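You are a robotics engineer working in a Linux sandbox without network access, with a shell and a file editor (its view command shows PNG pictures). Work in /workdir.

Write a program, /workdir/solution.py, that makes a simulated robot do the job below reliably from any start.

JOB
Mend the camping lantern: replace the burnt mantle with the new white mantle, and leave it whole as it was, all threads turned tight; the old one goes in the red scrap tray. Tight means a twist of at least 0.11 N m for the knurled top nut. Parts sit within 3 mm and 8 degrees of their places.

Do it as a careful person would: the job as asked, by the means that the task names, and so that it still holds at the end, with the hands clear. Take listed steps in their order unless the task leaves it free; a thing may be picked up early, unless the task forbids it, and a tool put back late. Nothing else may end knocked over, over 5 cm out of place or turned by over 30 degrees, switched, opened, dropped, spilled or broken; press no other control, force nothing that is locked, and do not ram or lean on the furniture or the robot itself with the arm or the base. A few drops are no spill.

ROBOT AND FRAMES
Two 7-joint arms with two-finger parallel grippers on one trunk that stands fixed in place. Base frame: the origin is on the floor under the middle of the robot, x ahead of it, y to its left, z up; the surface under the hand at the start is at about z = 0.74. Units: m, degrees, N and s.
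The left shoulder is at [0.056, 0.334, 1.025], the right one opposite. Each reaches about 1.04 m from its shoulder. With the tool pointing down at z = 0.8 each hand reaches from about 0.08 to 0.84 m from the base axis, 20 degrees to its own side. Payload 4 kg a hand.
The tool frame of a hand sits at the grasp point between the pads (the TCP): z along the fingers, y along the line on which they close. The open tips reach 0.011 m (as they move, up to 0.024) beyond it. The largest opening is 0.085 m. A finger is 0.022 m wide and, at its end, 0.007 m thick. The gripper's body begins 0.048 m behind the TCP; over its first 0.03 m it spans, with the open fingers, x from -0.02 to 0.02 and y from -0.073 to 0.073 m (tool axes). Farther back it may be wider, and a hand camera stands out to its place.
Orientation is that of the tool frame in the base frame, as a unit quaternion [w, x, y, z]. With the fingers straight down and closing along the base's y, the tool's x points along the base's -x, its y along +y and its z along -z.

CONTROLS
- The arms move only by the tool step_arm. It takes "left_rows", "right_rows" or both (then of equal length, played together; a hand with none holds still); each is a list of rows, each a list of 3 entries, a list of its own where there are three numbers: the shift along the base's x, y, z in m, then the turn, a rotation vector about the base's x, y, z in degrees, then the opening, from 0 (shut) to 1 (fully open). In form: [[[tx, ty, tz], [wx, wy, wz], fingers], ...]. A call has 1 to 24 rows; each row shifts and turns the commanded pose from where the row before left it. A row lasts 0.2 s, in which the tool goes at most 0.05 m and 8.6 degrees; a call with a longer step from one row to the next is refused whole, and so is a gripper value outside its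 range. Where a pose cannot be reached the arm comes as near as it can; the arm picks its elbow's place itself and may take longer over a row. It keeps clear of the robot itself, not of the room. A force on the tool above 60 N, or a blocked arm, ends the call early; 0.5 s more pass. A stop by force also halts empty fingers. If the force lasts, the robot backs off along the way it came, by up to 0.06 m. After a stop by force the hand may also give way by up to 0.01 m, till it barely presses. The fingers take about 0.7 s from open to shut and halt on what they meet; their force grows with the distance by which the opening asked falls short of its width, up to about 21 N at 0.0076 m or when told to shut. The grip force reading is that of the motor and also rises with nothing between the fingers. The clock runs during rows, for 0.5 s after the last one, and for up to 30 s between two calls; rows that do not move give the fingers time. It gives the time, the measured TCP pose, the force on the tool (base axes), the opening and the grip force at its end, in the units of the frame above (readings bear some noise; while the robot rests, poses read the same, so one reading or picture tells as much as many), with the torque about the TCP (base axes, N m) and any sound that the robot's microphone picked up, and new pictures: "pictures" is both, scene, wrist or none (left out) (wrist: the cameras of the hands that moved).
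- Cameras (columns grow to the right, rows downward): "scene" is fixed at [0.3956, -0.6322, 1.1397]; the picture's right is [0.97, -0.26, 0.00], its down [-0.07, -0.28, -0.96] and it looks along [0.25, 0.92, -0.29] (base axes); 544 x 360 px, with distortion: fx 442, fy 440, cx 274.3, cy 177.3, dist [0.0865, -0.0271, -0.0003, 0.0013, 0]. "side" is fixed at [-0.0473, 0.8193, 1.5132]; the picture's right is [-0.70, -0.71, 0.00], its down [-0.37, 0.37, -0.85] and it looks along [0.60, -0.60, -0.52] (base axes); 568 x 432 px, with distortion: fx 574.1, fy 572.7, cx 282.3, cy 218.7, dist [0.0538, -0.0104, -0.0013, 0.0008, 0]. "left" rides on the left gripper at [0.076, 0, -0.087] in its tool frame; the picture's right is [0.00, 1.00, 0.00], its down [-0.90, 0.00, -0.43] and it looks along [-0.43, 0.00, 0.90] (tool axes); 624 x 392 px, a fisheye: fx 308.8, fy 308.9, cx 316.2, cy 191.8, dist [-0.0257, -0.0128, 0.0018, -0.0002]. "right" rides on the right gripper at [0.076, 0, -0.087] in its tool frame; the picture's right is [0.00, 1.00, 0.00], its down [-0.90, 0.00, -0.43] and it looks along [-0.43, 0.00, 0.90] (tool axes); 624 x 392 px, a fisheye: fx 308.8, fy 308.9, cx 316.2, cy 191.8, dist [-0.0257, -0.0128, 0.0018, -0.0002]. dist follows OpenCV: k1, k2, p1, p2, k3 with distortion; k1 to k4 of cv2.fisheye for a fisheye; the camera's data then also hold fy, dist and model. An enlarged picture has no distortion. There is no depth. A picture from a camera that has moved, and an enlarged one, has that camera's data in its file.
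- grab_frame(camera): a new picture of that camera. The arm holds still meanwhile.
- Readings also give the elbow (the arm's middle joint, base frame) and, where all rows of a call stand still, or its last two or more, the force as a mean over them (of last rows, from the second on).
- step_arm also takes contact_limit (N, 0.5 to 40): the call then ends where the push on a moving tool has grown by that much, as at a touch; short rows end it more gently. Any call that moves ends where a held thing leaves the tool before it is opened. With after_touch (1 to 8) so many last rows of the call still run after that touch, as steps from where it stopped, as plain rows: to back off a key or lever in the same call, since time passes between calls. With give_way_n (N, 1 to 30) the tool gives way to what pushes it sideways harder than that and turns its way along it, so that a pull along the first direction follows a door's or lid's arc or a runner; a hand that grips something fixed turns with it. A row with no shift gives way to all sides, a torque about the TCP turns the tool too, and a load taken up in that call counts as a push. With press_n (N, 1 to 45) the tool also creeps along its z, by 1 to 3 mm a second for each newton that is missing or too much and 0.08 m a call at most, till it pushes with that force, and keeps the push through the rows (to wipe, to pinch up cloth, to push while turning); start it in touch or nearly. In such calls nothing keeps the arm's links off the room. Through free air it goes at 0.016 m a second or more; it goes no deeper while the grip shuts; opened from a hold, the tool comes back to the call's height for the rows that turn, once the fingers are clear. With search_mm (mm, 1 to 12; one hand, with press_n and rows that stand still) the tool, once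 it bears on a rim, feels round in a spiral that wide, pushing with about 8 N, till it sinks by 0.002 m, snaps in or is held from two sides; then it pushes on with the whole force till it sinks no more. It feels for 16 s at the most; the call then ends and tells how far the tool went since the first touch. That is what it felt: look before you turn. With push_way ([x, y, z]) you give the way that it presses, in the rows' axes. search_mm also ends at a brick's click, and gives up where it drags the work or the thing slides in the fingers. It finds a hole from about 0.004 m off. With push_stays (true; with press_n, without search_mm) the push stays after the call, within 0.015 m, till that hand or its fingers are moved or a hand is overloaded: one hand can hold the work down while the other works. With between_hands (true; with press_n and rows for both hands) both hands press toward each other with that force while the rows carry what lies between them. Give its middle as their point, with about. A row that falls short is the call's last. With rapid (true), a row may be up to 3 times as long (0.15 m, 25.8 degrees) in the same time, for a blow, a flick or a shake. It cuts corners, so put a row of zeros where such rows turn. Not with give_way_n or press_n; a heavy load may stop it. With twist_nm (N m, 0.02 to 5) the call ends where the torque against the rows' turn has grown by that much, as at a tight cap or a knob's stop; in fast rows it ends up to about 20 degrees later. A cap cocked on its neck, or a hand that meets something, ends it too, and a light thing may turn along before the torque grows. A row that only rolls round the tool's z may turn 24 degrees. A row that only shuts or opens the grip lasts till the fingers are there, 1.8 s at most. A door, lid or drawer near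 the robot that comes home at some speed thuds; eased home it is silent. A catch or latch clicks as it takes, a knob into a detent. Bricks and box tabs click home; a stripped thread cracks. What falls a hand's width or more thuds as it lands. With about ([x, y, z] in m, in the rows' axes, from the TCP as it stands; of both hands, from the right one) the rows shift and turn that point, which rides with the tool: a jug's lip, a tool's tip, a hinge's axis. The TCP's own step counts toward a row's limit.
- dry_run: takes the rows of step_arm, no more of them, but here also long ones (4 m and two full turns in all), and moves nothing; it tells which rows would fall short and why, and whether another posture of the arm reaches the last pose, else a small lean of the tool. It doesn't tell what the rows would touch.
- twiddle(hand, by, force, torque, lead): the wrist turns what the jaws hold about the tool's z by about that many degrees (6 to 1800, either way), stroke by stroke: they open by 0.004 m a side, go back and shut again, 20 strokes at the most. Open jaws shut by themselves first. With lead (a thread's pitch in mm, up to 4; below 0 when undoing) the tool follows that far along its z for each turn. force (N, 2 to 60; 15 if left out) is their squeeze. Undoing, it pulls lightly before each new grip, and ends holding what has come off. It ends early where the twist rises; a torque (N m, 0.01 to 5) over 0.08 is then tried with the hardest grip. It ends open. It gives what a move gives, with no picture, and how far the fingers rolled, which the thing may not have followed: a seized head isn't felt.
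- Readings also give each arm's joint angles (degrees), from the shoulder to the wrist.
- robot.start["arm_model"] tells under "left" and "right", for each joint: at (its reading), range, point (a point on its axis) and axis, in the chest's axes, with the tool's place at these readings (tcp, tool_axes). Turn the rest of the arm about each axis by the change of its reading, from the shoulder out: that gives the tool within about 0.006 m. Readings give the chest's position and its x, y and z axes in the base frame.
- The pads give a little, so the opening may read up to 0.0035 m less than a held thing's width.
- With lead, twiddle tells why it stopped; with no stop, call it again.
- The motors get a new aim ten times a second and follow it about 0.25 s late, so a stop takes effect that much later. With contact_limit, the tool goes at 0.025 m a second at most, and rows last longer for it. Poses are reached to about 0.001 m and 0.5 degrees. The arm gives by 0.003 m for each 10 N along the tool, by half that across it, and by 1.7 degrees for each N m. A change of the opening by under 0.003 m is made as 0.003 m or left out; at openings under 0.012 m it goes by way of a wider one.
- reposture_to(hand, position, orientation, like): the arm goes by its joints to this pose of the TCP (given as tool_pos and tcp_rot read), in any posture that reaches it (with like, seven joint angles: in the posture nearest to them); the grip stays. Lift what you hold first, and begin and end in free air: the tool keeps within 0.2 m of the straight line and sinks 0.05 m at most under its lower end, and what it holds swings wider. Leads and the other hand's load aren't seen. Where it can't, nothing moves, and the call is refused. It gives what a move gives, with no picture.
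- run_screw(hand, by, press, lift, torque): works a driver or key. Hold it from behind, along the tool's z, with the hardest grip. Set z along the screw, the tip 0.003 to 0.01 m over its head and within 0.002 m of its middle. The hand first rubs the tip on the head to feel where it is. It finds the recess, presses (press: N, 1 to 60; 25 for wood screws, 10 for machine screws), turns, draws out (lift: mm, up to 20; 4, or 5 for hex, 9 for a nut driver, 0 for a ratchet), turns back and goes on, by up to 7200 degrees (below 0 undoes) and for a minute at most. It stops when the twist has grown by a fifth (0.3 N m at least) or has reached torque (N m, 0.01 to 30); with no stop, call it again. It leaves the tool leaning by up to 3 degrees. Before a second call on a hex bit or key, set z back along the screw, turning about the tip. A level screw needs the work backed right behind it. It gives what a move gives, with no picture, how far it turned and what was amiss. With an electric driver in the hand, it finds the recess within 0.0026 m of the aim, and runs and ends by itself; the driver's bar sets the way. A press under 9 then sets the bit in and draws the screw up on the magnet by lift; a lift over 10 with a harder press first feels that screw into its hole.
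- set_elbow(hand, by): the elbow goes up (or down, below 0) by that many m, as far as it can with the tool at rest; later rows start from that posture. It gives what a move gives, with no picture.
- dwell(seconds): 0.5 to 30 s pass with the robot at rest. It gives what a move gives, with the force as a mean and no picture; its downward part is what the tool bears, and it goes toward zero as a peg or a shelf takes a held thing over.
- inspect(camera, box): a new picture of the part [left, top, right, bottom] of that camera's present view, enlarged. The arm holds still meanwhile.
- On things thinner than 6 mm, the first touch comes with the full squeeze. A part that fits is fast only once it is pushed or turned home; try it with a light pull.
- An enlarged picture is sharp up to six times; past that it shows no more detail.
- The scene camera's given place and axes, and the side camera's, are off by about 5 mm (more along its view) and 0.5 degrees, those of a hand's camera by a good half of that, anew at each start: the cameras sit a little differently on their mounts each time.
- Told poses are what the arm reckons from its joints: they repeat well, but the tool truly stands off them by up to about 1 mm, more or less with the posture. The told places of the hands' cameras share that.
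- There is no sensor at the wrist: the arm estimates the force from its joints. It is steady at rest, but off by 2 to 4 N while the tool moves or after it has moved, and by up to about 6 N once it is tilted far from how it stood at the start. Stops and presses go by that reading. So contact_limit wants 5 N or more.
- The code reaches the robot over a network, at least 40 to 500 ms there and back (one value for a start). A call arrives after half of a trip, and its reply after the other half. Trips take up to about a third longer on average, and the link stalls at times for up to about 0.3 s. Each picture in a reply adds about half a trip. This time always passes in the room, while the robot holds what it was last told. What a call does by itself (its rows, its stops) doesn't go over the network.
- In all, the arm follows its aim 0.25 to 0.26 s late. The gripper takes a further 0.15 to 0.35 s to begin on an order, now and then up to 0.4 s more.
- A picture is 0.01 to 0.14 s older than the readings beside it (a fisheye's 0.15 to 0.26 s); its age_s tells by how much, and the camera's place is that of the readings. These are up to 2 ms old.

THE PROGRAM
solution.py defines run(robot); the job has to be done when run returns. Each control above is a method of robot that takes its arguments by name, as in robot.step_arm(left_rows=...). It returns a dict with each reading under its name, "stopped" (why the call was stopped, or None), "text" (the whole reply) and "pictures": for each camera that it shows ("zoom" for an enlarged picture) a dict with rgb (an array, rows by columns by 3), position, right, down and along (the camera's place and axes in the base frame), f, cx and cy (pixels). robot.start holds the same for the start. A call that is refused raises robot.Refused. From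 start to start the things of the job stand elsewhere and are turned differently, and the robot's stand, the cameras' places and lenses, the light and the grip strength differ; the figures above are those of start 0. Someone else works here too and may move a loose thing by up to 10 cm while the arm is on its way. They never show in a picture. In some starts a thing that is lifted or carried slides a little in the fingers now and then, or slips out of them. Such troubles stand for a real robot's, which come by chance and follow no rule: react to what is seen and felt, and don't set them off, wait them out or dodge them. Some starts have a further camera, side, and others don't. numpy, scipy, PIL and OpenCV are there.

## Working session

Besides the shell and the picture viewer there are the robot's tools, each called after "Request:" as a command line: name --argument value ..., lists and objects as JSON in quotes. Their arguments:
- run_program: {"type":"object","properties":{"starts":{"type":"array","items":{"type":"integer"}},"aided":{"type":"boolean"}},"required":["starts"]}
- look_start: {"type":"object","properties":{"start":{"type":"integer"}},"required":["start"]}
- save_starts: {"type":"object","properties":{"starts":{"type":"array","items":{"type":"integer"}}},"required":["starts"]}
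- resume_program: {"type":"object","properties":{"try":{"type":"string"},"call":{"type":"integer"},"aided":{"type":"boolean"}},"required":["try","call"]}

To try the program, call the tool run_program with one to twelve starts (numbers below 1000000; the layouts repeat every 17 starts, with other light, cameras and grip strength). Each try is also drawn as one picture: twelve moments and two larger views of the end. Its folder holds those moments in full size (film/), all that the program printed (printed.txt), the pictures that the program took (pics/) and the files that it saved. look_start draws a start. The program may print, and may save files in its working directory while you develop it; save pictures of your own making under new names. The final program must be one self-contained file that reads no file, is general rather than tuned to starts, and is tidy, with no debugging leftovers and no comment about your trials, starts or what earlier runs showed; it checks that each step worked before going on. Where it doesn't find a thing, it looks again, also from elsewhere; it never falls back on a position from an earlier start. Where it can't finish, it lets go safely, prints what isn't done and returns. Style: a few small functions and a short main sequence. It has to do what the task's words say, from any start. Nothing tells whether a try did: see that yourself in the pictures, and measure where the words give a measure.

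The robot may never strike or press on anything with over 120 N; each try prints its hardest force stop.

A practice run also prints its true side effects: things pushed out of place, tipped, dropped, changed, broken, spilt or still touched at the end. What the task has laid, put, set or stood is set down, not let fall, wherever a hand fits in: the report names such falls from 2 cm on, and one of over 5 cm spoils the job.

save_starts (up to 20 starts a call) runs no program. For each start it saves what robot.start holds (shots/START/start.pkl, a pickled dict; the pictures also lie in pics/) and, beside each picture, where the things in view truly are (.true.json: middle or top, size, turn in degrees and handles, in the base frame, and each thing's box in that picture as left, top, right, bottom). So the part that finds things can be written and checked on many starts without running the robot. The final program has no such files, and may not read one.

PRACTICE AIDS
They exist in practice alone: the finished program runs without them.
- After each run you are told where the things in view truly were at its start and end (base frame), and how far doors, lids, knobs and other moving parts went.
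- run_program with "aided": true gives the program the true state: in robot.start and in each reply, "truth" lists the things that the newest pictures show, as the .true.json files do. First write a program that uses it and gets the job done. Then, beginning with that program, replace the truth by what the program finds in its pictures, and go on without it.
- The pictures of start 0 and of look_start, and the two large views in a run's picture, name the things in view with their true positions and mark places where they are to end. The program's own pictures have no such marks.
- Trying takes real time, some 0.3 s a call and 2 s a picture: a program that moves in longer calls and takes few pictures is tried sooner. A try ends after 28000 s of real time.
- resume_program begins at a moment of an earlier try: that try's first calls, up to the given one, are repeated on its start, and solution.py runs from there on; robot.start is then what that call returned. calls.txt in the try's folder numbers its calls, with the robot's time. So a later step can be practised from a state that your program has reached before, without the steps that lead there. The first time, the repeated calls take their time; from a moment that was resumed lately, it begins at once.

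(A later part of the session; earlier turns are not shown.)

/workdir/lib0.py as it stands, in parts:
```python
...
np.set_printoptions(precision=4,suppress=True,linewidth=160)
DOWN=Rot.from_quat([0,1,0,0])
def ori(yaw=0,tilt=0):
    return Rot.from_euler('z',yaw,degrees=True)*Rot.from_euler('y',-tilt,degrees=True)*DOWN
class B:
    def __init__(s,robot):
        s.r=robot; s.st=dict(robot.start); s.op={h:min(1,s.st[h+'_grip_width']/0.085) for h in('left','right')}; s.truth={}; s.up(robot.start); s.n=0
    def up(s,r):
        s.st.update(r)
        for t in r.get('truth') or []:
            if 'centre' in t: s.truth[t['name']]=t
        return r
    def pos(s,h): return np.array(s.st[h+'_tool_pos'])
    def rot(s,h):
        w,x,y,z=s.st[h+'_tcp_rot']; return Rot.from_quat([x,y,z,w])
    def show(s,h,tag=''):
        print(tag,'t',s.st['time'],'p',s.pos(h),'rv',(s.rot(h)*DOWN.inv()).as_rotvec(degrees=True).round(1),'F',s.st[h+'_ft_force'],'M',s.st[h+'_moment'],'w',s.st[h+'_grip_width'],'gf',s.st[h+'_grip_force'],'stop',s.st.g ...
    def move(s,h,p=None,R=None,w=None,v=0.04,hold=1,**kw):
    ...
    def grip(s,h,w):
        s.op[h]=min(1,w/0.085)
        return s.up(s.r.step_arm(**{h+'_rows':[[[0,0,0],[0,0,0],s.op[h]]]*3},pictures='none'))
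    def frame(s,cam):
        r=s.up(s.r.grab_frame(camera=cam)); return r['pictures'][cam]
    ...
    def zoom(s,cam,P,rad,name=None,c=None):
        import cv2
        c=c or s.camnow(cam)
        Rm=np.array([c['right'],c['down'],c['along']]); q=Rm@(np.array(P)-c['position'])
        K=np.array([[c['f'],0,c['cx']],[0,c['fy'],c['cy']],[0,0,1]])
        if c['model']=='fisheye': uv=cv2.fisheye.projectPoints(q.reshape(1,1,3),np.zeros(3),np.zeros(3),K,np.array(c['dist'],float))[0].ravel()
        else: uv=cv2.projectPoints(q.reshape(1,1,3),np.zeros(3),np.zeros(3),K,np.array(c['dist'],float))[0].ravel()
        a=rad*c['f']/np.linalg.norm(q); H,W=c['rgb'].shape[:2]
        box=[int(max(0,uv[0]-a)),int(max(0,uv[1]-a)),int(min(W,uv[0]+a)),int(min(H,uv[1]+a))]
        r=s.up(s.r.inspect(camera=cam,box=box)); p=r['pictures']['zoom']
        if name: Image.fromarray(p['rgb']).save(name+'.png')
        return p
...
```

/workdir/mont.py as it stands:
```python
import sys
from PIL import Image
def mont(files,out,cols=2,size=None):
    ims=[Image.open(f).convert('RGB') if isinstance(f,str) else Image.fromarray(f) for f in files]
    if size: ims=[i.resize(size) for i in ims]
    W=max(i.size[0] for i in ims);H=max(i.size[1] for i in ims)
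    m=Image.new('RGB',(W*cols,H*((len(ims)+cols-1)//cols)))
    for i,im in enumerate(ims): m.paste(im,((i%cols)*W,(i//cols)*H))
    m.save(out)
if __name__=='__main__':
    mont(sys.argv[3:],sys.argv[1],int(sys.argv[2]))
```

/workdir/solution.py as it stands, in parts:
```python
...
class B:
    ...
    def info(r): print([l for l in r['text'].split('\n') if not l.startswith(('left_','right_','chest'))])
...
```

View /workdir/v/b.png

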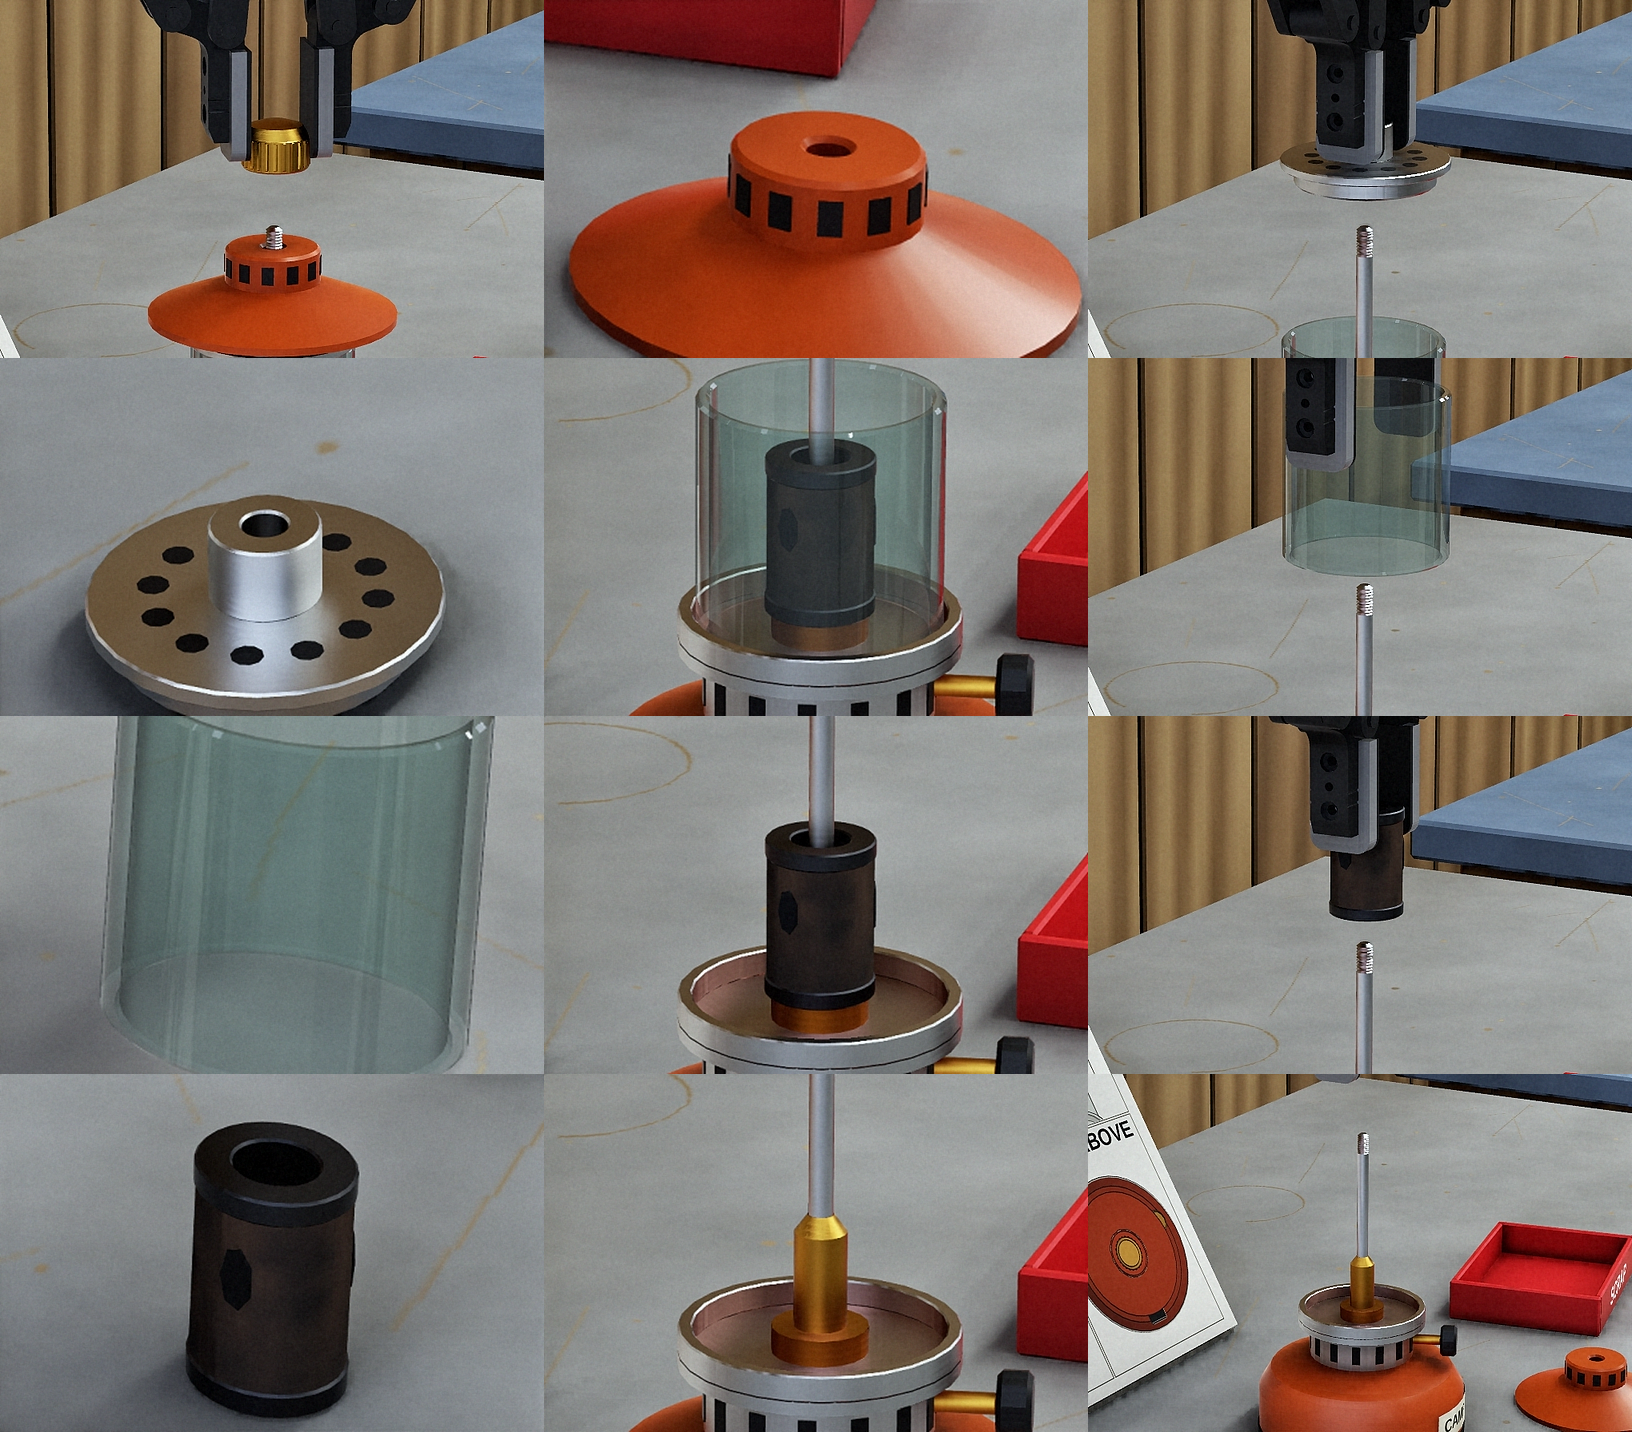

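View /workdir/v/a.png

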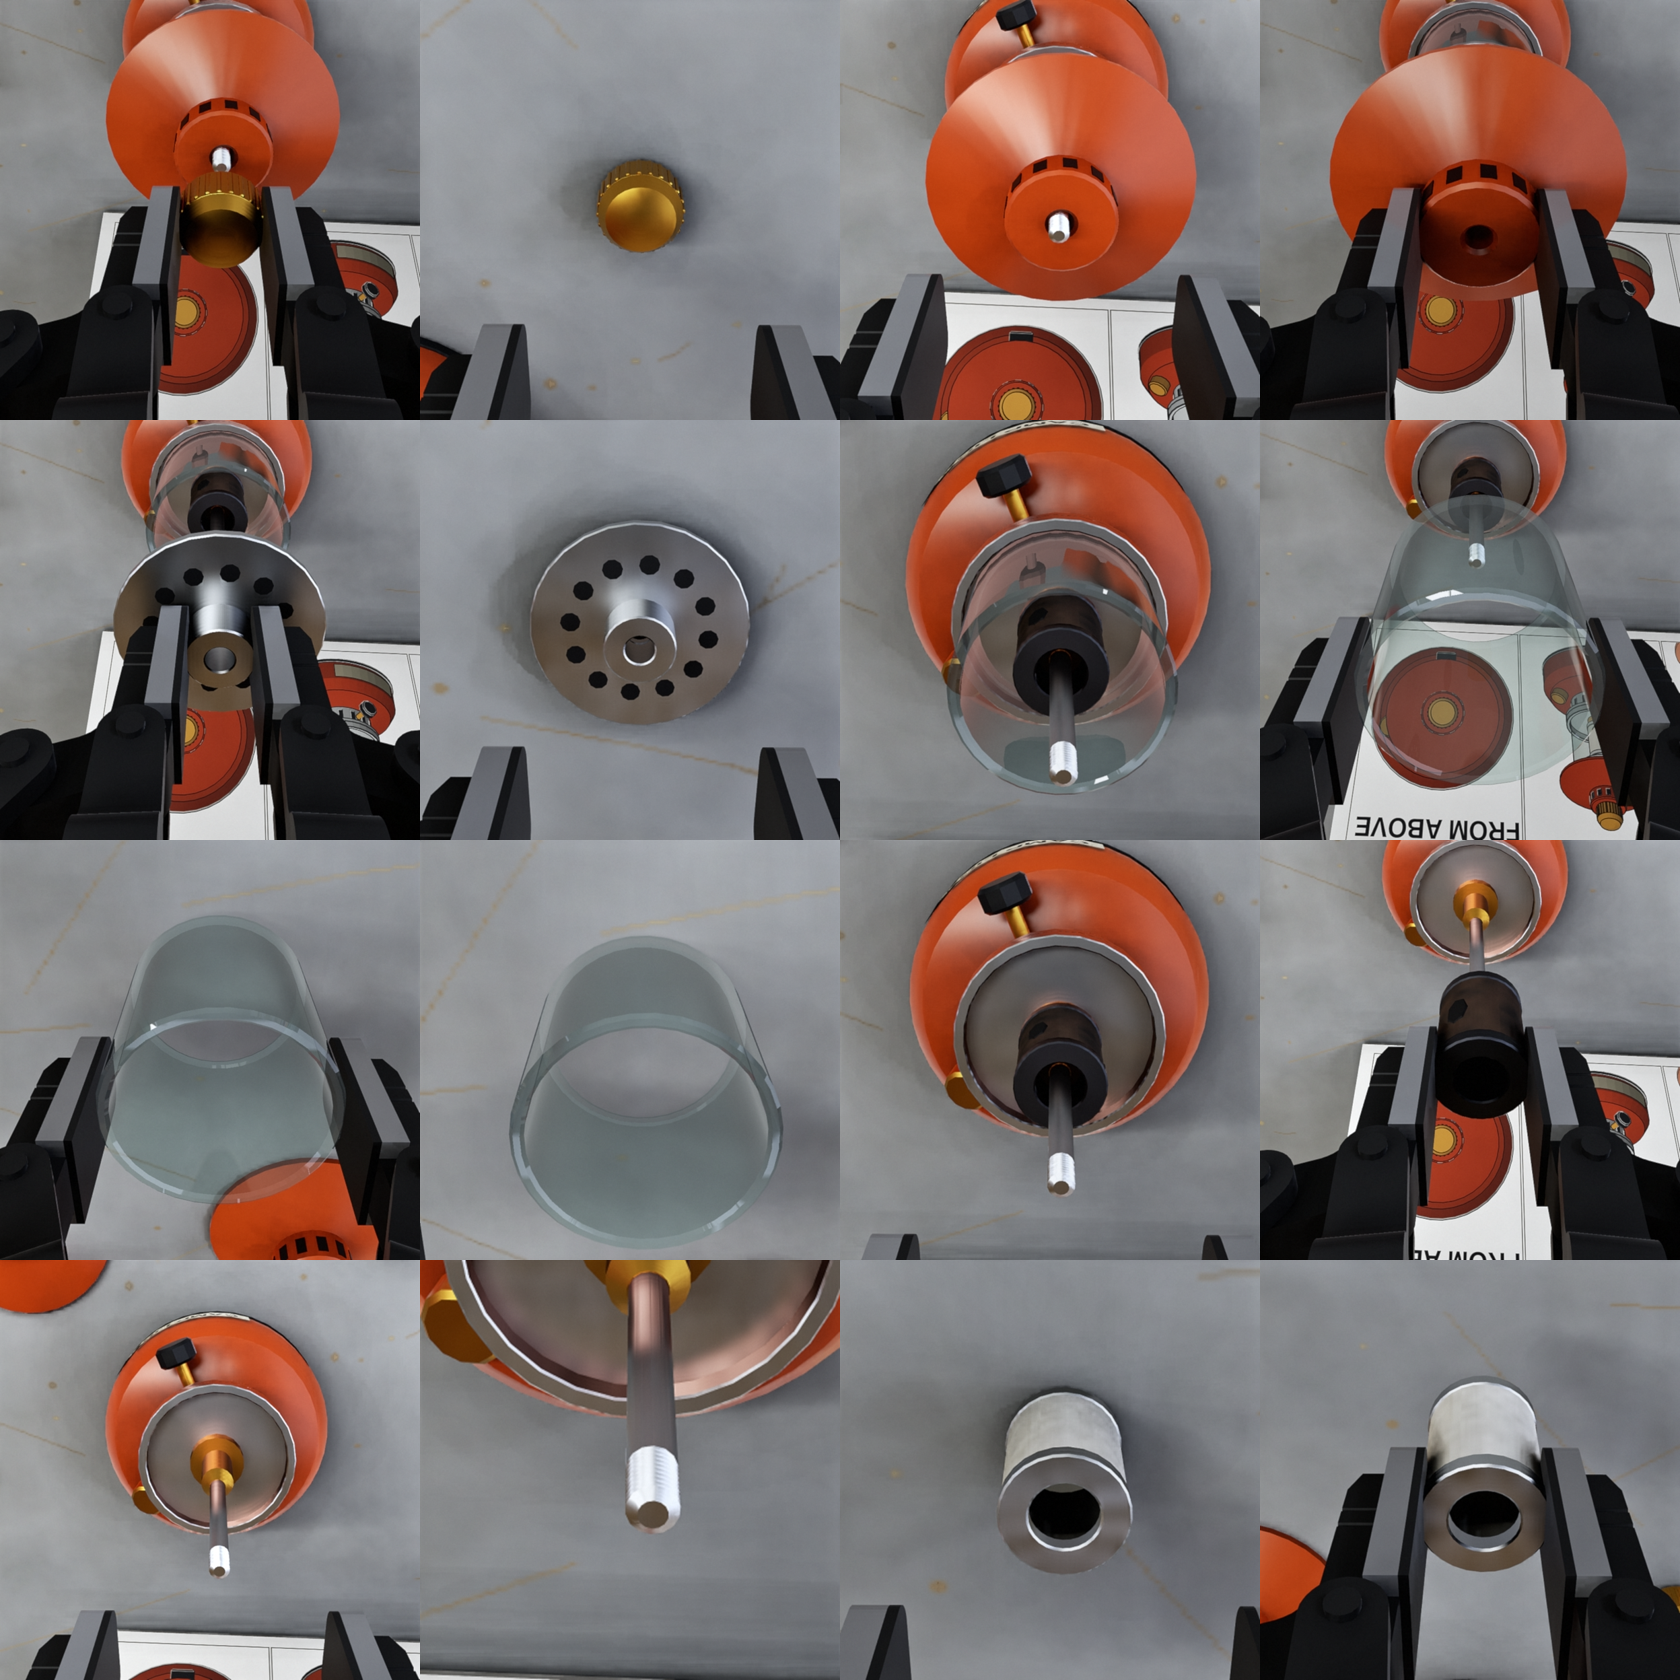

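```bash
cd /workdir; python3 - <<'E'
s=open('lib0.py').read()
s=s.replace("DOWN=Rot","_LOG=open('log.txt','w')\ndef print(*a,**k):\n    _LOG.write(' '.join(str(x) for x in a)+'\\n'); _LOG.flush()\ndef info(r): print([l for l in r['text'].split('\\n') if not l.startswith(('left_','right_','chest'))])\nDOWN=Rot",1)
open('lib0.py','w').write(s)
E
cat > e1.py <<'E'
def run(robot):
    b=B(robot); h='left'
    def C(n): return np.array([t for k,t in b.truth.items() if n in k][0]['centre'])
    def Y(n): return [t for k,t in b.truth.items() if n in k][0]['yaw']
    b.move('right',[0.33,-0.36,1.1]); b.show('right')
    L=C('base')[:2]; M=C('white')[:2]
    b.move(h,[*L,0.95],ori(),w=0.04); print(b.st['left_joint angles'],b.st['left_elbow'])
    r=robot.dry_run(left_rows=[[[*(M-L),0],[0,0,0],1],[[0,0,-0.16],[0,0,0],1]]); print(r)
    r=b.move(h,[*M,0.95]); info(r); b.show(h); print(b.st['left_joint angles'],b.st['left_elbow'])
    b.move(h,[*L,0.95],ori(),w=0.04)
    b.frame('scene'); L=C('base')[:2]
    b.move(h,[*L,0.9145],ori(),v=0.02); b.move(h,[*L,0.9145],ori())
    def step(a,**kw):
        r=b.up(robot.step_arm(left_rows=[[[0,0,0],[0,0,-a],0]]+[[[0,0,0],[0,0,0],0]]*3,pictures='scene',**kw))
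        print(a,'yaw %.1f'%(b.rot(h)*DOWN.inv()).as_rotvec(degrees=True)[2],'Mz',b.st['left_moment'][2],'F',b.st['left_ft_force'],'nut',Y('nut'),'base',Y('base'),'hood',Y('hood'),r['stopped'],[l for l in r['text'].split('\n') if 'sound' in l or 'heard' in l])
    b.show(h); b.grip(h,0); b.show(h)
    for i in range(6): step(2)
    for i in range(10): step(-2)
    for i in range(4): step(-8)
    for i in range(4): step(8)
    for i in range(8): step(2)
    b.grip(h,0.04); b.show(h)
    for i in range(3): 
        r=b.up(robot.step_arm(left_rows=[[[0,0,0],[0,0,-2],0.47]]+[[[0,0,0],[0,0,0],0.47]]*3,pictures='none')); b.show(h)
    for i in range(3): 
        r=b.up(robot.step_arm(left_rows=[[[0,0,0],[0,0,2],0.47]]+[[[0,0,0],[0,0,0],0.47]]*3,pictures='none')); b.show(h)
    b.move(h,[*L,0.95])
E
cat lib0.py e1.py > solution.py
```

```text
(no output)
```

Request:
run_program --starts '[0,12]' --aided true

```text
start 0: the program ran to its end; ended at 77 s after 49 calls; force stops 0; side effects: none; picture: runs/006_start0/film.png
truly, at the start (base frame, m): lantern base middle [0.604, 0.16, 0.818], turned -125.0 degrees; white mantle middle [0.527, -0.077, 0.758], turned 105.0 degrees; lantern globe middle [0.604, 0.16, 0.828], turned -125.0 degrees; heat shield middle [0.604, 0.16, 0.86], turned -125.0 degrees; lantern hood middle [0.604, 0.16, 0.876], turned -125.0 degrees; knurled top nut middle [0.604, 0.16, 0.897], turned -125.0 degrees; burnt mantle middle [0.604, 0.16, 0.824], turned -125.0 degrees; red scrap tray top [0.69, -0.07, 0.744], turned -90.0 degrees; red scrap tray middle [0.69, -0.07, 0.752], turned -90.0 degrees
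truly, at the end (base frame, m): lantern base middle [0.604, 0.16, 0.818], turned -122.0 degrees; white mantle middle [0.527, -0.077, 0.758], turned 105.0 degrees; lantern globe middle [0.604, 0.16, 0.828], turned -122.0 degrees; heat shield middle [0.604, 0.16, 0.86], turned -122.0 degrees; lantern hood middle [0.604, 0.16, 0.876], turned -122.0 degrees; knurled top nut middle [0.604, 0.16, 0.897], turned -118.0 degrees; burnt mantle middle [0.604, 0.16, 0.824], turned -122.0 degrees; red scrap tray top [0.69, -0.07, 0.744], turned -90.0 degrees; lantern leaflet middle [0.9, 0.19, 0.873], turned -77.0 degrees; red scrap tray middle [0.69, -0.07, 0.752], turned -90.0 degrees

start 12: the program ran to its end; ended at 79 s after 49 calls; force stops 0; side effects: none; picture: runs/006_start12/film.png
truly, at the start (base frame, m): lantern base middle [0.661, 0.112, 0.818], turned -61.0 degrees; white mantle middle [0.642, -0.013, 0.758], turned 109.0 degrees; lantern globe middle [0.661, 0.112, 0.828], turned -61.0 degrees; heat shield middle [0.661, 0.112, 0.86], turned -61.0 degrees; lantern hood middle [0.661, 0.112, 0.876], turned -61.0 degrees; knurled top nut middle [0.661, 0.112, 0.897], turned -61.0 degrees; burnt mantle middle [0.661, 0.112, 0.824], turned -61.0 degrees; red scrap tray top [0.707, -0.103, 0.744], turned -9.0 degrees
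truly, at the end (base frame, m): lantern base middle [0.661, 0.112, 0.818], turned -61.0 degrees; white mantle middle [0.642, -0.013, 0.758], turned 109.0 degrees; lantern globe middle [0.661, 0.112, 0.828], turned -61.0 degrees; heat shield middle [0.661, 0.112, 0.86], turned -61.0 degrees; lantern hood middle [0.661, 0.112, 0.876], turned -62.0 degrees; knurled top nut middle [0.661, 0.112, 0.897], turned -66.0 degrees; burnt mantle middle [0.661, 0.112, 0.824], turned -61.0 degrees; red scrap tray top [0.707, -0.103, 0.744], turned -9.0 degrees; red scrap tray middle [0.707, -0.103, 0.752], turned -9.0 degrees; lantern leaflet middle [0.955, 0.209, 0.873], turned -97.0 degrees
```

```bash
cd /workdir; cat runs/006_start0/log.txt | cut -c1-600;  grep -E "^-?[0-9] yaw" runs/006_start12/log.txt | awk '{print $1,$3,$5,$11,$13}' | tr '\n' ';'
```

```text
 t 3.5 p [ 0.3298 -0.3603  1.0998] rv [0.1 0.  0. ] F [0.7, 0.0, 2.5] M [0.05, 0.22, -0.01] w 0.0852 gf 0.0 stop None
[-6.7, 50.8, -56.1, 65.2, 40.2, 82.8, 137.2] [0.3799, 0.376, 1.2948]
{'stopped': None, 'text': 'every row is in reach', 'every row is in reach': '', 'truth': [{'name': 'lantern base', 'centre': [0.604, 0.16, 0.818], 'size': [0.104, 0.104, 0.156], 'yaw': -125.0, 'tilt': 0, 'foot_top_z': [0.74, 0.895]}, {'name': 'white mantle', 'centre': [0.527, -0.077, 0.758], 'size': [0.025, 0.025, 0.036], 'yaw': 105.0, 'tilt': 0, 'foot_top_z': [0.74, 0.776]}, {'name': 'lantern globe', 'centre': [0.604, 0.16, 0.828], 'size': [0.056, 0.056, 0.056], 'yaw': -125.0, 'tilt': 0, 'foot_top_z': [0.8, 0.856]}, {'name': 'heat shield', 'centre': [0.604, 0.16, 0.86], 'size': [0.057, 0.057,
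['time: 8.3', "left joints allow a turn about the tool's z of: [60.0, -320.0]"]
 t 8.3 p [ 0.5267 -0.0761  0.9503] rv [0.  0.2 0.1] F [1.6, -1.2, -1.3] M [0.11, 0.4, 0.05] w 0.0403 gf 0.0 stop None
[23.2, 55.6, -52.2, 50.8, 40.5, 88.1, 119.0] [0.38, 0.201, 1.266]
 t 13.2 p [0.6042 0.1599 0.9152] rv [-0.1 -0.2  0.1] F [0.9, -1.2, -1.0] M [-0.01, 0.19, 0.17] w 0.0403 gf 0.0 stop None
 t 15.1 p [0.6042 0.1603 0.9143] rv [ 0.  -0.3  0.1] F [1.4, -0.1, 0.0] M [0.09, 0.33, 0.15] w 0.0216 gf 20.3 stop None
2 yaw -1.9 Mz 0.13 F [0.3, -1.2, 0.1] nut -125.0 base -125.0 hood -125.0 None []
2 yaw -3.9 Mz 0.04 F [-0.2, 0.4, -0.8] nut -125.0 base -125.0 hood -125.0 None []
2 yaw -5.7 Mz 0.08 F [0.4, -1.1, -1.9] nut -125.0 base -125.0 hood -125.0 None []
2 yaw -8.0 Mz 0.03 F [0.4, -1.2, -2.0] nut -125.0 base -125.0 hood -125.0 None []
2 yaw -9.8 Mz -0.03 F [1.1, 1.0, -2.3] nut -125.0 base -125.0 hood -125.0 None []
2 yaw -11.7 Mz 0.02 F [0.6, 2.1, -2.5] nut -125.0 base -125.0 hood -125.0 None []
-2 yaw -10.0 Mz 0.0 F [-2.7, 0.2, -1.4] nut -123.0 base -124.0 hood -124.0 None []
-2 yaw -8.1 Mz 0.04 F [-2.5, -0.7, 0.2] nut -122.0 base -122.0 hood -122.0 None []
-2 yaw -6.3 Mz -0.08 F [-2.2, -2.2, -0.5] nut -120.0 base -121.0 hood -121.0 None []
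-2 yaw -4.4 Mz -0.05 F [1.3, -4.1, -0.4] nut -118.0 base -120.0 hood -120.0 None []
-2 yaw -1.8 Mz 0.04 F [2.5, -4.2, 0.8] nut -115.0 base -119.0 hood -119.0 None []
-2 yaw 0.1 Mz 0.18 F [2.5, -3.1, -0.8] nut -113.0 base -117.0 hood -117.0 None []
-2 yaw 2.2 Mz 0.01 F [3.0, -0.7, -0.8] nut -111.0 base -115.0 hood -115.0 None []
-2 yaw 4.1 Mz 0.07 F [2.2, 0.7, -2.2] nut -109.0 base -114.0 hood -114.0 None []
-2 yaw 6.0 Mz -0.03 F [3.1, 0.2, -1.1] nut -107.0 base -114.0 hood -113.0 None []
-2 yaw 8.1 Mz -0.07 F [-0.3, 0.6, -2.7] nut -105.0 base -112.0 hood -112.0 None []
-8 yaw 16.2 Mz -0.02 F [1.0, 2.4, -1.5] nut -97.0 base -112.0 hood -112.0 None []
-8 yaw 24.1 Mz 0.01 F [1.3, 2.0, -0.5] nut -89.0 base -112.0 hood -112.0 None []
-8 yaw 32.0 Mz 0.02 F [3.3, 1.6, -0.2] nut -81.0 base -112.0 hood -112.0 None []
-8 yaw 40.2 Mz 0.06 F [2.2, 1.2, 0.3] nut -73.0 base -112.0 hood -112.0 None []
8 yaw 32.4 Mz -0.02 F [3.2, 2.6, -0.4] nut -81.0 base -112.0 hood -112.0 None []
8 yaw 24.3 Mz -0.04 F [2.8, 1.4, -1.0] nut -89.0 base -113.0 hood -113.0 None []
8 yaw 16.3 Mz -0.01 F [5.2, 0.6, -0.5] nut -97.0 base -114.0 hood -114.0 None []
8 yaw 8.1 Mz 0.08 F [0.3, -2.9, -0.5] nut -104.0 base -118.0 hood -118.0 None []
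2 yaw 5.8 Mz -0.02 F [0.5, -2.6, -1.6] nut -106.0 base -118.0 hood -118.0 None []
2 yaw 4.1 Mz 0.05 F [1.3, -1.9, -2.4] nut -108.0 base -118.0 hood -118.0 None []
2 yaw 2.2 Mz 0.04 F [-1.4, -0.3, -2.9] nut -110.0 base -120.0 hood -120.0 None []
2 yaw 0.3 Mz 0.08 F [-1.2, -2.1, -3.3] nut -111.0 base -120.0 hood -120.0 None []
2 yaw -1.7 Mz 0.01 F [-1.2, -2.8, -2.2] nut -113.0 base -120.0 hood -120.0 None []
2 yaw -3.6 Mz 0.03 F [-0.7, -2.2, -1.6] nut -115.0 base -121.0 hood -121.0 None []
2 yaw -5.7 Mz 0.02 F [-1.9, -1.8, -1.9] nut -117.0 base -121.0 hood -121.0 None []
2 yaw -7.7 Mz 0.09 F [-0.6, -1.4, -1.9] nut -118.0 base -122.0 hood -122.0 None []
 t 67.0 p [0.604  0.1593 0.9143] rv [ 0.2  0.  -7.7] F [2.2, -2.1, -1.7] M [0.16, 0.38, 0.0] w 0.0401 gf 0.0 stop None
 t 68.4 p [0.6041 0.1594 0.9144] rv [ 0.2  0.  -9.9] F [1.2, -1.4, -1.4] M [0.07, 0.13, -0.02] w 0.0401 gf 0.0 stop None
 t 69.9 p [0.6042 0.1594 0.9145] rv [  0.2   0.  -11.8] F [1.0, -0.6, -2.1] M [0.0, 0.14, 0.07] w 0.0401 gf 0.0 stop None
 t 71.3 p [0.6042 0.1594 0.9145] rv [  0.2   0.  -13.8] F [0.9, -1.3, -2.1] M [0.08, 0.21, 0.08] w 0.0401 gf 0.0 stop None
 t 72.8 p [0.6043 0.1595 0.9145] rv [  0.2   0.  -11.9] F [-0.2, -1.3, -2.1] M [0.12, 0.04, 0.07] w 0.0401 gf 0.2 stop None
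 t 74.3 p [0.6042 0.1596 0.9142] rv [  0.2   0.  -10.1] F [0.3, -0.2, -2.6] M [-0.07, 0.07, 0.01] w 0.0401 gf 0.2 stop None
 t 75.8 p [0.6042 0.1596 0.9143] rv [ 0.2  0.  -8.1] F [1.2, -1.5, -2.9] M [0.17, 0.23, -0.07] w 0.0401 gf 0.0 stop None
2 -1.8 0.24 -62.0 -61.0;2 -3.7 0.23 -62.0 -61.0;2 -6.0 0.2 -62.0 -61.0;2 -7.8 0.24 -62.0 -61.0;2 -9.8 0.18 -63.0 -61.0;2 -11.8 0.16 -63.0 -61.0;-2 -10.1 -0.03 -63.0 -61.0;-2 -8.3 0.07 -63.0 -61.0;-2 -6.1 0.05 -63.0 -61.0;-2 -3.9 0.06 -63.0 -61.0;-2 -2.2 0.06 -63.0 -61.0;-2 -0.2 0.14 -63.0 -61.0;-2 2.1 0.19 -63.0 -61.0;-2 4.1 0.08 -63.0 -61.0;-2 5.8 -0.07 -63.0 -61.0;-2 7.8 -0.13 -62.0 -61.0;-8 15.9 -0.01 -54.0 -61.0;-8 24.0 0.07 -46.0 -61.0;-8 32.2 -0.04 -38.0 -61.0;-8 40.1 0.08 -30.0 -61.0;8 32.2 0.01 -38.0 -61.0;8 23.9 0.1 -46.0 -61.0;8 16.0 0.06 -53.0 -61.0;8 8.1 0.18 -60.0 -61.0;2 6.2 0.24 -62.0 -61.0;2 4.4 0.25 -63.0 -61.0;2 2.4 0.2 -65.0 -61.0;2 0.2 0.26 -65.0 -61.0;2 -1.6 0.29 -65.0 -61.0;2 -3.7 0.26 -66.0 -61.0;2 -5.6 0.12 -66.0 -61.0;2 -7.7 0.16 -66.0 -61.0;
```

```bash
cd /workdir; tail -14 runs/005_start0/calls.txt | tr '\n' ';'; cat > e1.py <<'E'
def run(robot):
    b=B(robot); h='left'
    b.up(robot.dwell(seconds=0.5))
    M=np.array([0.527,-0.077])
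    def J(): print(b.st['left_joint angles'],b.st['left_elbow'],b.st['right_elbow'])
    J(); b.show(h)
    r=robot.dry_run(left_rows=[[[*(M-b.pos(h)[:2]),0],[0,0,0],1],[[0,0,-0.16],[0,0,0],1]]); print(r['text'])
    r=b.move(h,[*M,0.95]); info(r); b.show(h); J()
    r=b.move(h,[*M,0.84]); info(r); b.show(h); J()
    r=robot.dry_run(left_rows=[[list(np.array([*M,0.8])-b.pos(h)),[0,0,0],1]]); print(r['text'])
    r=b.up(robot.set_elbow(hand=h,by=0.1)); info(r); J()
    r=b.move(h,[*M,0.84]); info(r); b.show(h); J()
    r=b.up(robot.set_elbow(hand=h,by=-0.1)); info(r); J()
    r=b.move(h,[*M,0.84]); info(r); b.show(h); J()
E
cat lib0.py e1.py > solution.py
```

```text
160 241.2 s inspect;161 241.5 s inspect;162 243.7 s step_arm;163 244.6 s step_arm;164 244.7 s grab_frame;165 245.0 s inspect;166 246.0 s step_arm;167 247.9 s step_arm;168 248.8 s step_arm;169 249.0 s grab_frame;170 249.3 s inspect;171 250.5 s step_arm;172 252.4 s step_arm;173 253.4 s step_arm;
```

Request:
resume_program --try "005_start0" --call 161 --aided true

```text
start 0: the program ran to its end; ended at 250 s after 9 calls; force stops 0; side effects: none; picture: runs/007_start0/film.png
truly, at the start (base frame, m): lantern base middle [0.604, 0.16, 0.818], turned -125.0 degrees; white mantle middle [0.527, -0.077, 0.758], turned 105.0 degrees; lantern globe middle [0.604, 0.16, 0.828], turned -125.0 degrees; heat shield middle [0.604, 0.16, 0.86], turned -125.0 degrees; lantern hood middle [0.604, 0.16, 0.876], turned -125.0 degrees; knurled top nut middle [0.604, 0.16, 0.897], turned -125.0 degrees; burnt mantle middle [0.604, 0.16, 0.824], turned -125.0 degrees; red scrap tray top [0.69, -0.07, 0.744], turned -90.0 degrees; red scrap tray middle [0.69, -0.07, 0.752], turned -90.0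 degrees
truly, at the end (base frame, m): lantern base middle [0.604, 0.16, 0.818], turned -117.0 degrees; white mantle middle [0.527, -0.077, 0.758], turned 105.0 degrees; lantern globe middle [0.611, 0.289, 0.768], turned -111.0 degrees; heat shield middle [0.611, 0.03, 0.75], turned -115.0 degrees; lantern hood middle [0.501, 0.229, 0.752], turned -112.0 degrees; knurled top nut middle [0.5, 0.089, 0.748], turned -21.0 degrees; burnt mantle middle [0.392, 0.159, 0.758], turned -112.0 degrees; red scrap tray top [0.69, -0.07, 0.744], turned -90.0 degrees; red scrap tray middle [0.69, -0.07, 0.752], turned -90.0 degrees; lantern leaflet middle [0.9, 0.19, 0.873], turned -77.0 degrees
```

```bash
cd /workdir; cat runs/007_start0/log.txt | cut -c1-600
```

```text
[49.5, 65.1, 94.3, 68.4, -68.0, 102.7, -157.6] [0.3189, 0.0461, 1.1959] [0.019, -0.393, 1.439]
 t 242.8 p [0.6044 0.16   0.9496] rv [-0.1  0.1 -0.1] F [1.0, -1.3, -2.2] M [0.04, 0.25, -0.05] w 0.0451 gf 0.1 stop None
left hand would fall short: row 1, 2 (row 1: joint 6, 7 at its end (1 is at the shoulder); short by 0.076 m and 0.0 degrees; another posture of the arm reaches the last pose)
['time: 245.0', 'left hand out of reach, approached as far as the arm can: row 5 (row 5: joint 6, 7 at its end (1 is at the shoulder); short by 0.008 m and 0.0 degrees)', "left joints allow a turn about the tool's z of: [350.0, 0.0]"]
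 t 245.0 p [ 0.5506 -0.0016  0.9493] rv [ 0.1  0.  -0.1] F [2.2, 0.7, 0.2] M [-0.19, 0.38, -0.01] w 0.0451 gf 0.1 stop None
[61.3, 76.2, 114.0, 62.3, -88.1, 117.4, -175.5] [0.269, -0.023, 1.1201] [0.019, -0.393, 1.439]
['time: 245.8', 'left hand out of reach, approached as far as the arm can: row 1 (row 1: joint 6, 7 at its end (1 is at the shoulder); short by 0.021 m and 0.0 degrees)', "left joints allow a turn about the tool's z of: [350.0, 0.0]"]
 t 245.8 p [ 0.5477 -0.0069  0.9396] rv [-0.2 -0.2 -0.3] F [1.3, -1.5, -1.9] M [0.16, 0.17, -0.05] w 0.0451 gf 0.1 stop None
[62.1, 77.6, 114.8, 63.7, -89.5, 117.3, -175.3] [0.2659, -0.028, 1.11] [0.019, -0.393, 1.439]
left hand would fall short: row 1 (row 1: joint 6, 7 at its end (1 is at the shoulder); short by 0.128 m and 1.0 degrees; another posture of the arm reaches the last pose)
['time: 247.2', 'left hand out of reach, approached as far as the arm can: row 1']
[63.0, 75.1, 109.7, 63.6, -84.9, 113.8, -175.4] [0.258, -0.027, 1.127] [0.019, -0.393, 1.439]
['time: 248.2', 'left hand out of reach, approached as far as the arm can: row 1 (row 1: joint 6, 7 at its end (1 is at the shoulder); short by 0.021 m and 0.0 degrees)', "left joints allow a turn about the tool's z of: [350.0, 0.0]"]
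 t 248.2 p [ 0.5457 -0.0116  0.9311] rv [-0.2 -0.2 -0.3] F [2.1, -1.2, -0.9] M [0.24, 0.4, -0.02] w 0.0451 gf 0.0 stop None
[62.6, 78.9, 115.5, 64.3, -90.8, 117.5, -175.7] [0.264, -0.0308, 1.0999] [0.019, -0.393, 1.439]
['time: 249.2', 'left hand out of reach, approached as far as the arm can: row 1']
[62.6, 78.8, 115.5, 64.3, -90.8, 117.4, -175.7] [0.264, -0.031, 1.1011] [0.019, -0.393, 1.439]
['time: 250.4', 'left hand out of reach, approached as far as the arm can: row 1 (row 1: joint 7 at its end (1 is at the shoulder); short by 0.019 m and 0.0 degrees)', "left joints allow a turn about the tool's z of: [350.0, 0.0]"]
 t 250.4 p [ 0.5409 -0.0217  0.9154] rv [-0.3 -0.5 -0.9] F [2.4, 1.0, -0.3] M [-0.34, 0.48, -0.01] w 0.0451 gf 0.1 stop None
[65.3, 77.0, 108.4, 65.9, -85.5, 111.4, -175.6] [0.2452, -0.0381, 1.1133] [0.019, -0.393, 1.439]
```

```bash
cd /workdir; cat > prof.py <<'E'
import pickle,sys,json,numpy as np,cv2
from PIL import Image
from mont import mont
def proj(p,P):
    q=(P-p['position'])@np.array([p['right'],p['down'],p['along']]).T
    return np.stack([p['f']*q[...,0]/q[...,2]+p['cx'],p['f']*q[...,1]/q[...,2]+p['cy']],-1)
def side(p,c,r0,r1,z0,z1,s=8000):
    # resample onto the vertical plane through the axis, facing the camera
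    d=np.array([*c,0])-p['position']; d[2]=0; d/=np.linalg.norm(d); u=np.array([d[1],-d[0],0])
    R,Z=np.meshgrid(np.arange(r0,r1,1/s),np.arange(z1,z0,-1/s))
    P=np.array([*c,0])+R[...,None]*u+Z[...,None]*np.array([0,0,1])
    uv=proj(p,P).astype(np.float32)
    im=cv2.remap(p['rgb'],uv[...,0],uv[...,1],cv2.INTER_CUBIC).copy()
    for r in np.arange(np.ceil(r0*100)/100,r1,0.01):
        x=int((r-r0)*s); im[::4,x]=(0,255,0); cv2.putText(im,'%d'%round(r*1000),(x+2,12),0,0.4,(255,255,0))
    for z in np.arange(np.ceil(z0*100)/100,z1,0.01):
        y=int((z1-z)*s); 
        if y<im.shape[0]: im[y,::4]=(0,255,0); cv2.putText(im,'%d'%round(z*1000),(2,y-2),0,0.4,(255,255,0))
    return im
if __name__=='__main__':
    p=json.load(open('runs/002_start11/pics/005_zoom.json')); p={k:np.array(v) for k,v in p.items()}; p['rgb']=np.array(Image.open('runs/002_start11/pics/005_zoom.png').convert('RGB'))
    a=side(p,(0.649,0.128),-0.065,0.065,0.72,0.92,5000)
    rec=pickle.load(open('runs/005_start1/rec.pkl','rb'))
    p=[r for r in rec if r['tag']=='bare2'][0]['pic']
    b=side(p,(0.674,0.126),-0.065,0.065,0.72,0.92,5000)
    mont([a,b],'v/a.png',2)
E
python3 prof.py
```

```text
(no output)
```

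View /workdir/v/a.png

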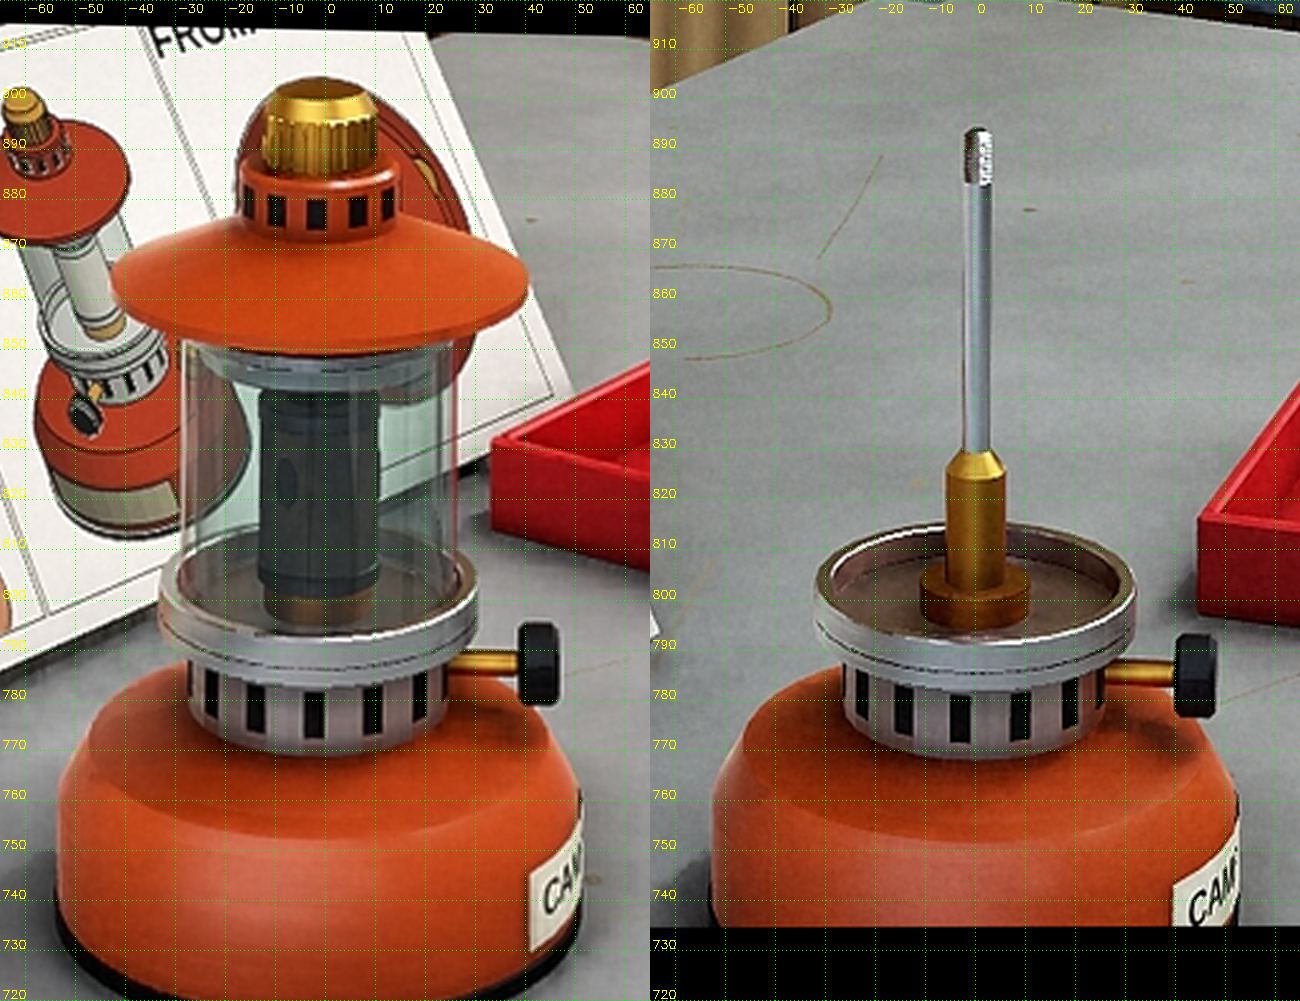

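```bash
cd /workdir; cat > e1.py <<'E'
def run(robot):
    b=B(robot); h='left'; o='right'
    def C(n): return np.array([t for k,t in b.truth.items() if n in k][0]['centre'])
    def Y(n): return [t for k,t in b.truth.items() if n in k][0]['yaw']
    def J(h): print('   J',b.st[h+'_joint angles'],b.st[h+'_elbow'])
    def quat(R): x,y,z,w=R.as_quat(); return [w,x,y,z]
    def st(tag): b.frame('scene'); print(tag,'t',b.st['time'],'nut-base',Y('nut')-Y('base'),'base',Y('base'),C('base')[:2],'hood',Y('hood'),'nutz',C('nut')[2],'Fo',b.st[o+'_ft_force'],'Mz',b.st[h+'_moment'][2],'w',b.st[h+'_grip_width'])
    L=C('base')[:2]
    b.move(h,[*L,0.97],ori(),w=0.04); b.frame('scene'); L=C('base')[:2]; yaw=Y('base')
    wrap=lambda a:(a+180)%360-180
    az=min([a for a in range(-180,-84,3) if abs(wrap(a-yaw))>38 and abs(wrap(a-yaw+90))>40],key=lambda a:abs(a+135))
    u=np.array([np.cos(np.radians(az)),np.sin(np.radians(az)),0]); R=ori(az,-70); print('az',az)
    tcp=np.array([*L,0.7755])+0.0425*u-R.apply([-0.011,0,0.024])
    b.grip(o,0)
    r=b.up(robot.reposture_to(hand=o,position=list(tcp+0.12*u+[0,0,0.12]),orientation=quat(R),like=[0,40,-40,90,0,30,-40])); info(r); b.show(o); J(o)
    r=b.move(o,tcp+0.04*u+[0,0,0.012],R); info(r); r=b.move(o,tcp+[0,0,0.008],R,v=0.01); info(r); print(tcp); b.show(o); J(o)
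    r=b.move(o,tcp-[0,0,0.008],R,v=0.002,contact_limit=6); info(r); b.show(o)
    r=b.up(robot.step_arm(right_rows=[[[0,0,0],[0,0,0],0]]*5,press_n=15,push_way=[0,0,-1],push_stays=True,pictures='none')); info(r); b.show(o)
    b.zoom('scene',[*L,0.83],0.11,'hold'); b.zoom('side',[*L,0.83],0.11,'hold2')
    st('held')
    b.move(h,[*L,0.9148],ori(),v=0.02); b.move(h,[*L,0.9148],ori(100)); J(h)
    r=b.up(robot.twiddle(hand=h,by=-200,lead=-1,force=30)); info(r); st('undo'); J(h)
    for tq in (0.08,0.12,0.16,0.2,0.3,0.5,1.0):
        r=b.up(robot.twiddle(hand=h,by=300 if tq<0.1 else 90,lead=1,torque=tq,force=30)); info(r); st('tq %.2f'%tq)
    J(h); b.show(o)
    b.zoom('scene',[*L,0.83],0.11,'end')
    b.move(h,b.pos(h)+[0,0,0.05]); b.move(o,b.pos(o)+[0,0,0.01]);b.move(o,b.pos(o)+0.1*u)
E
cat lib0.py e1.py > solution.py
```

```text
(no output)
```

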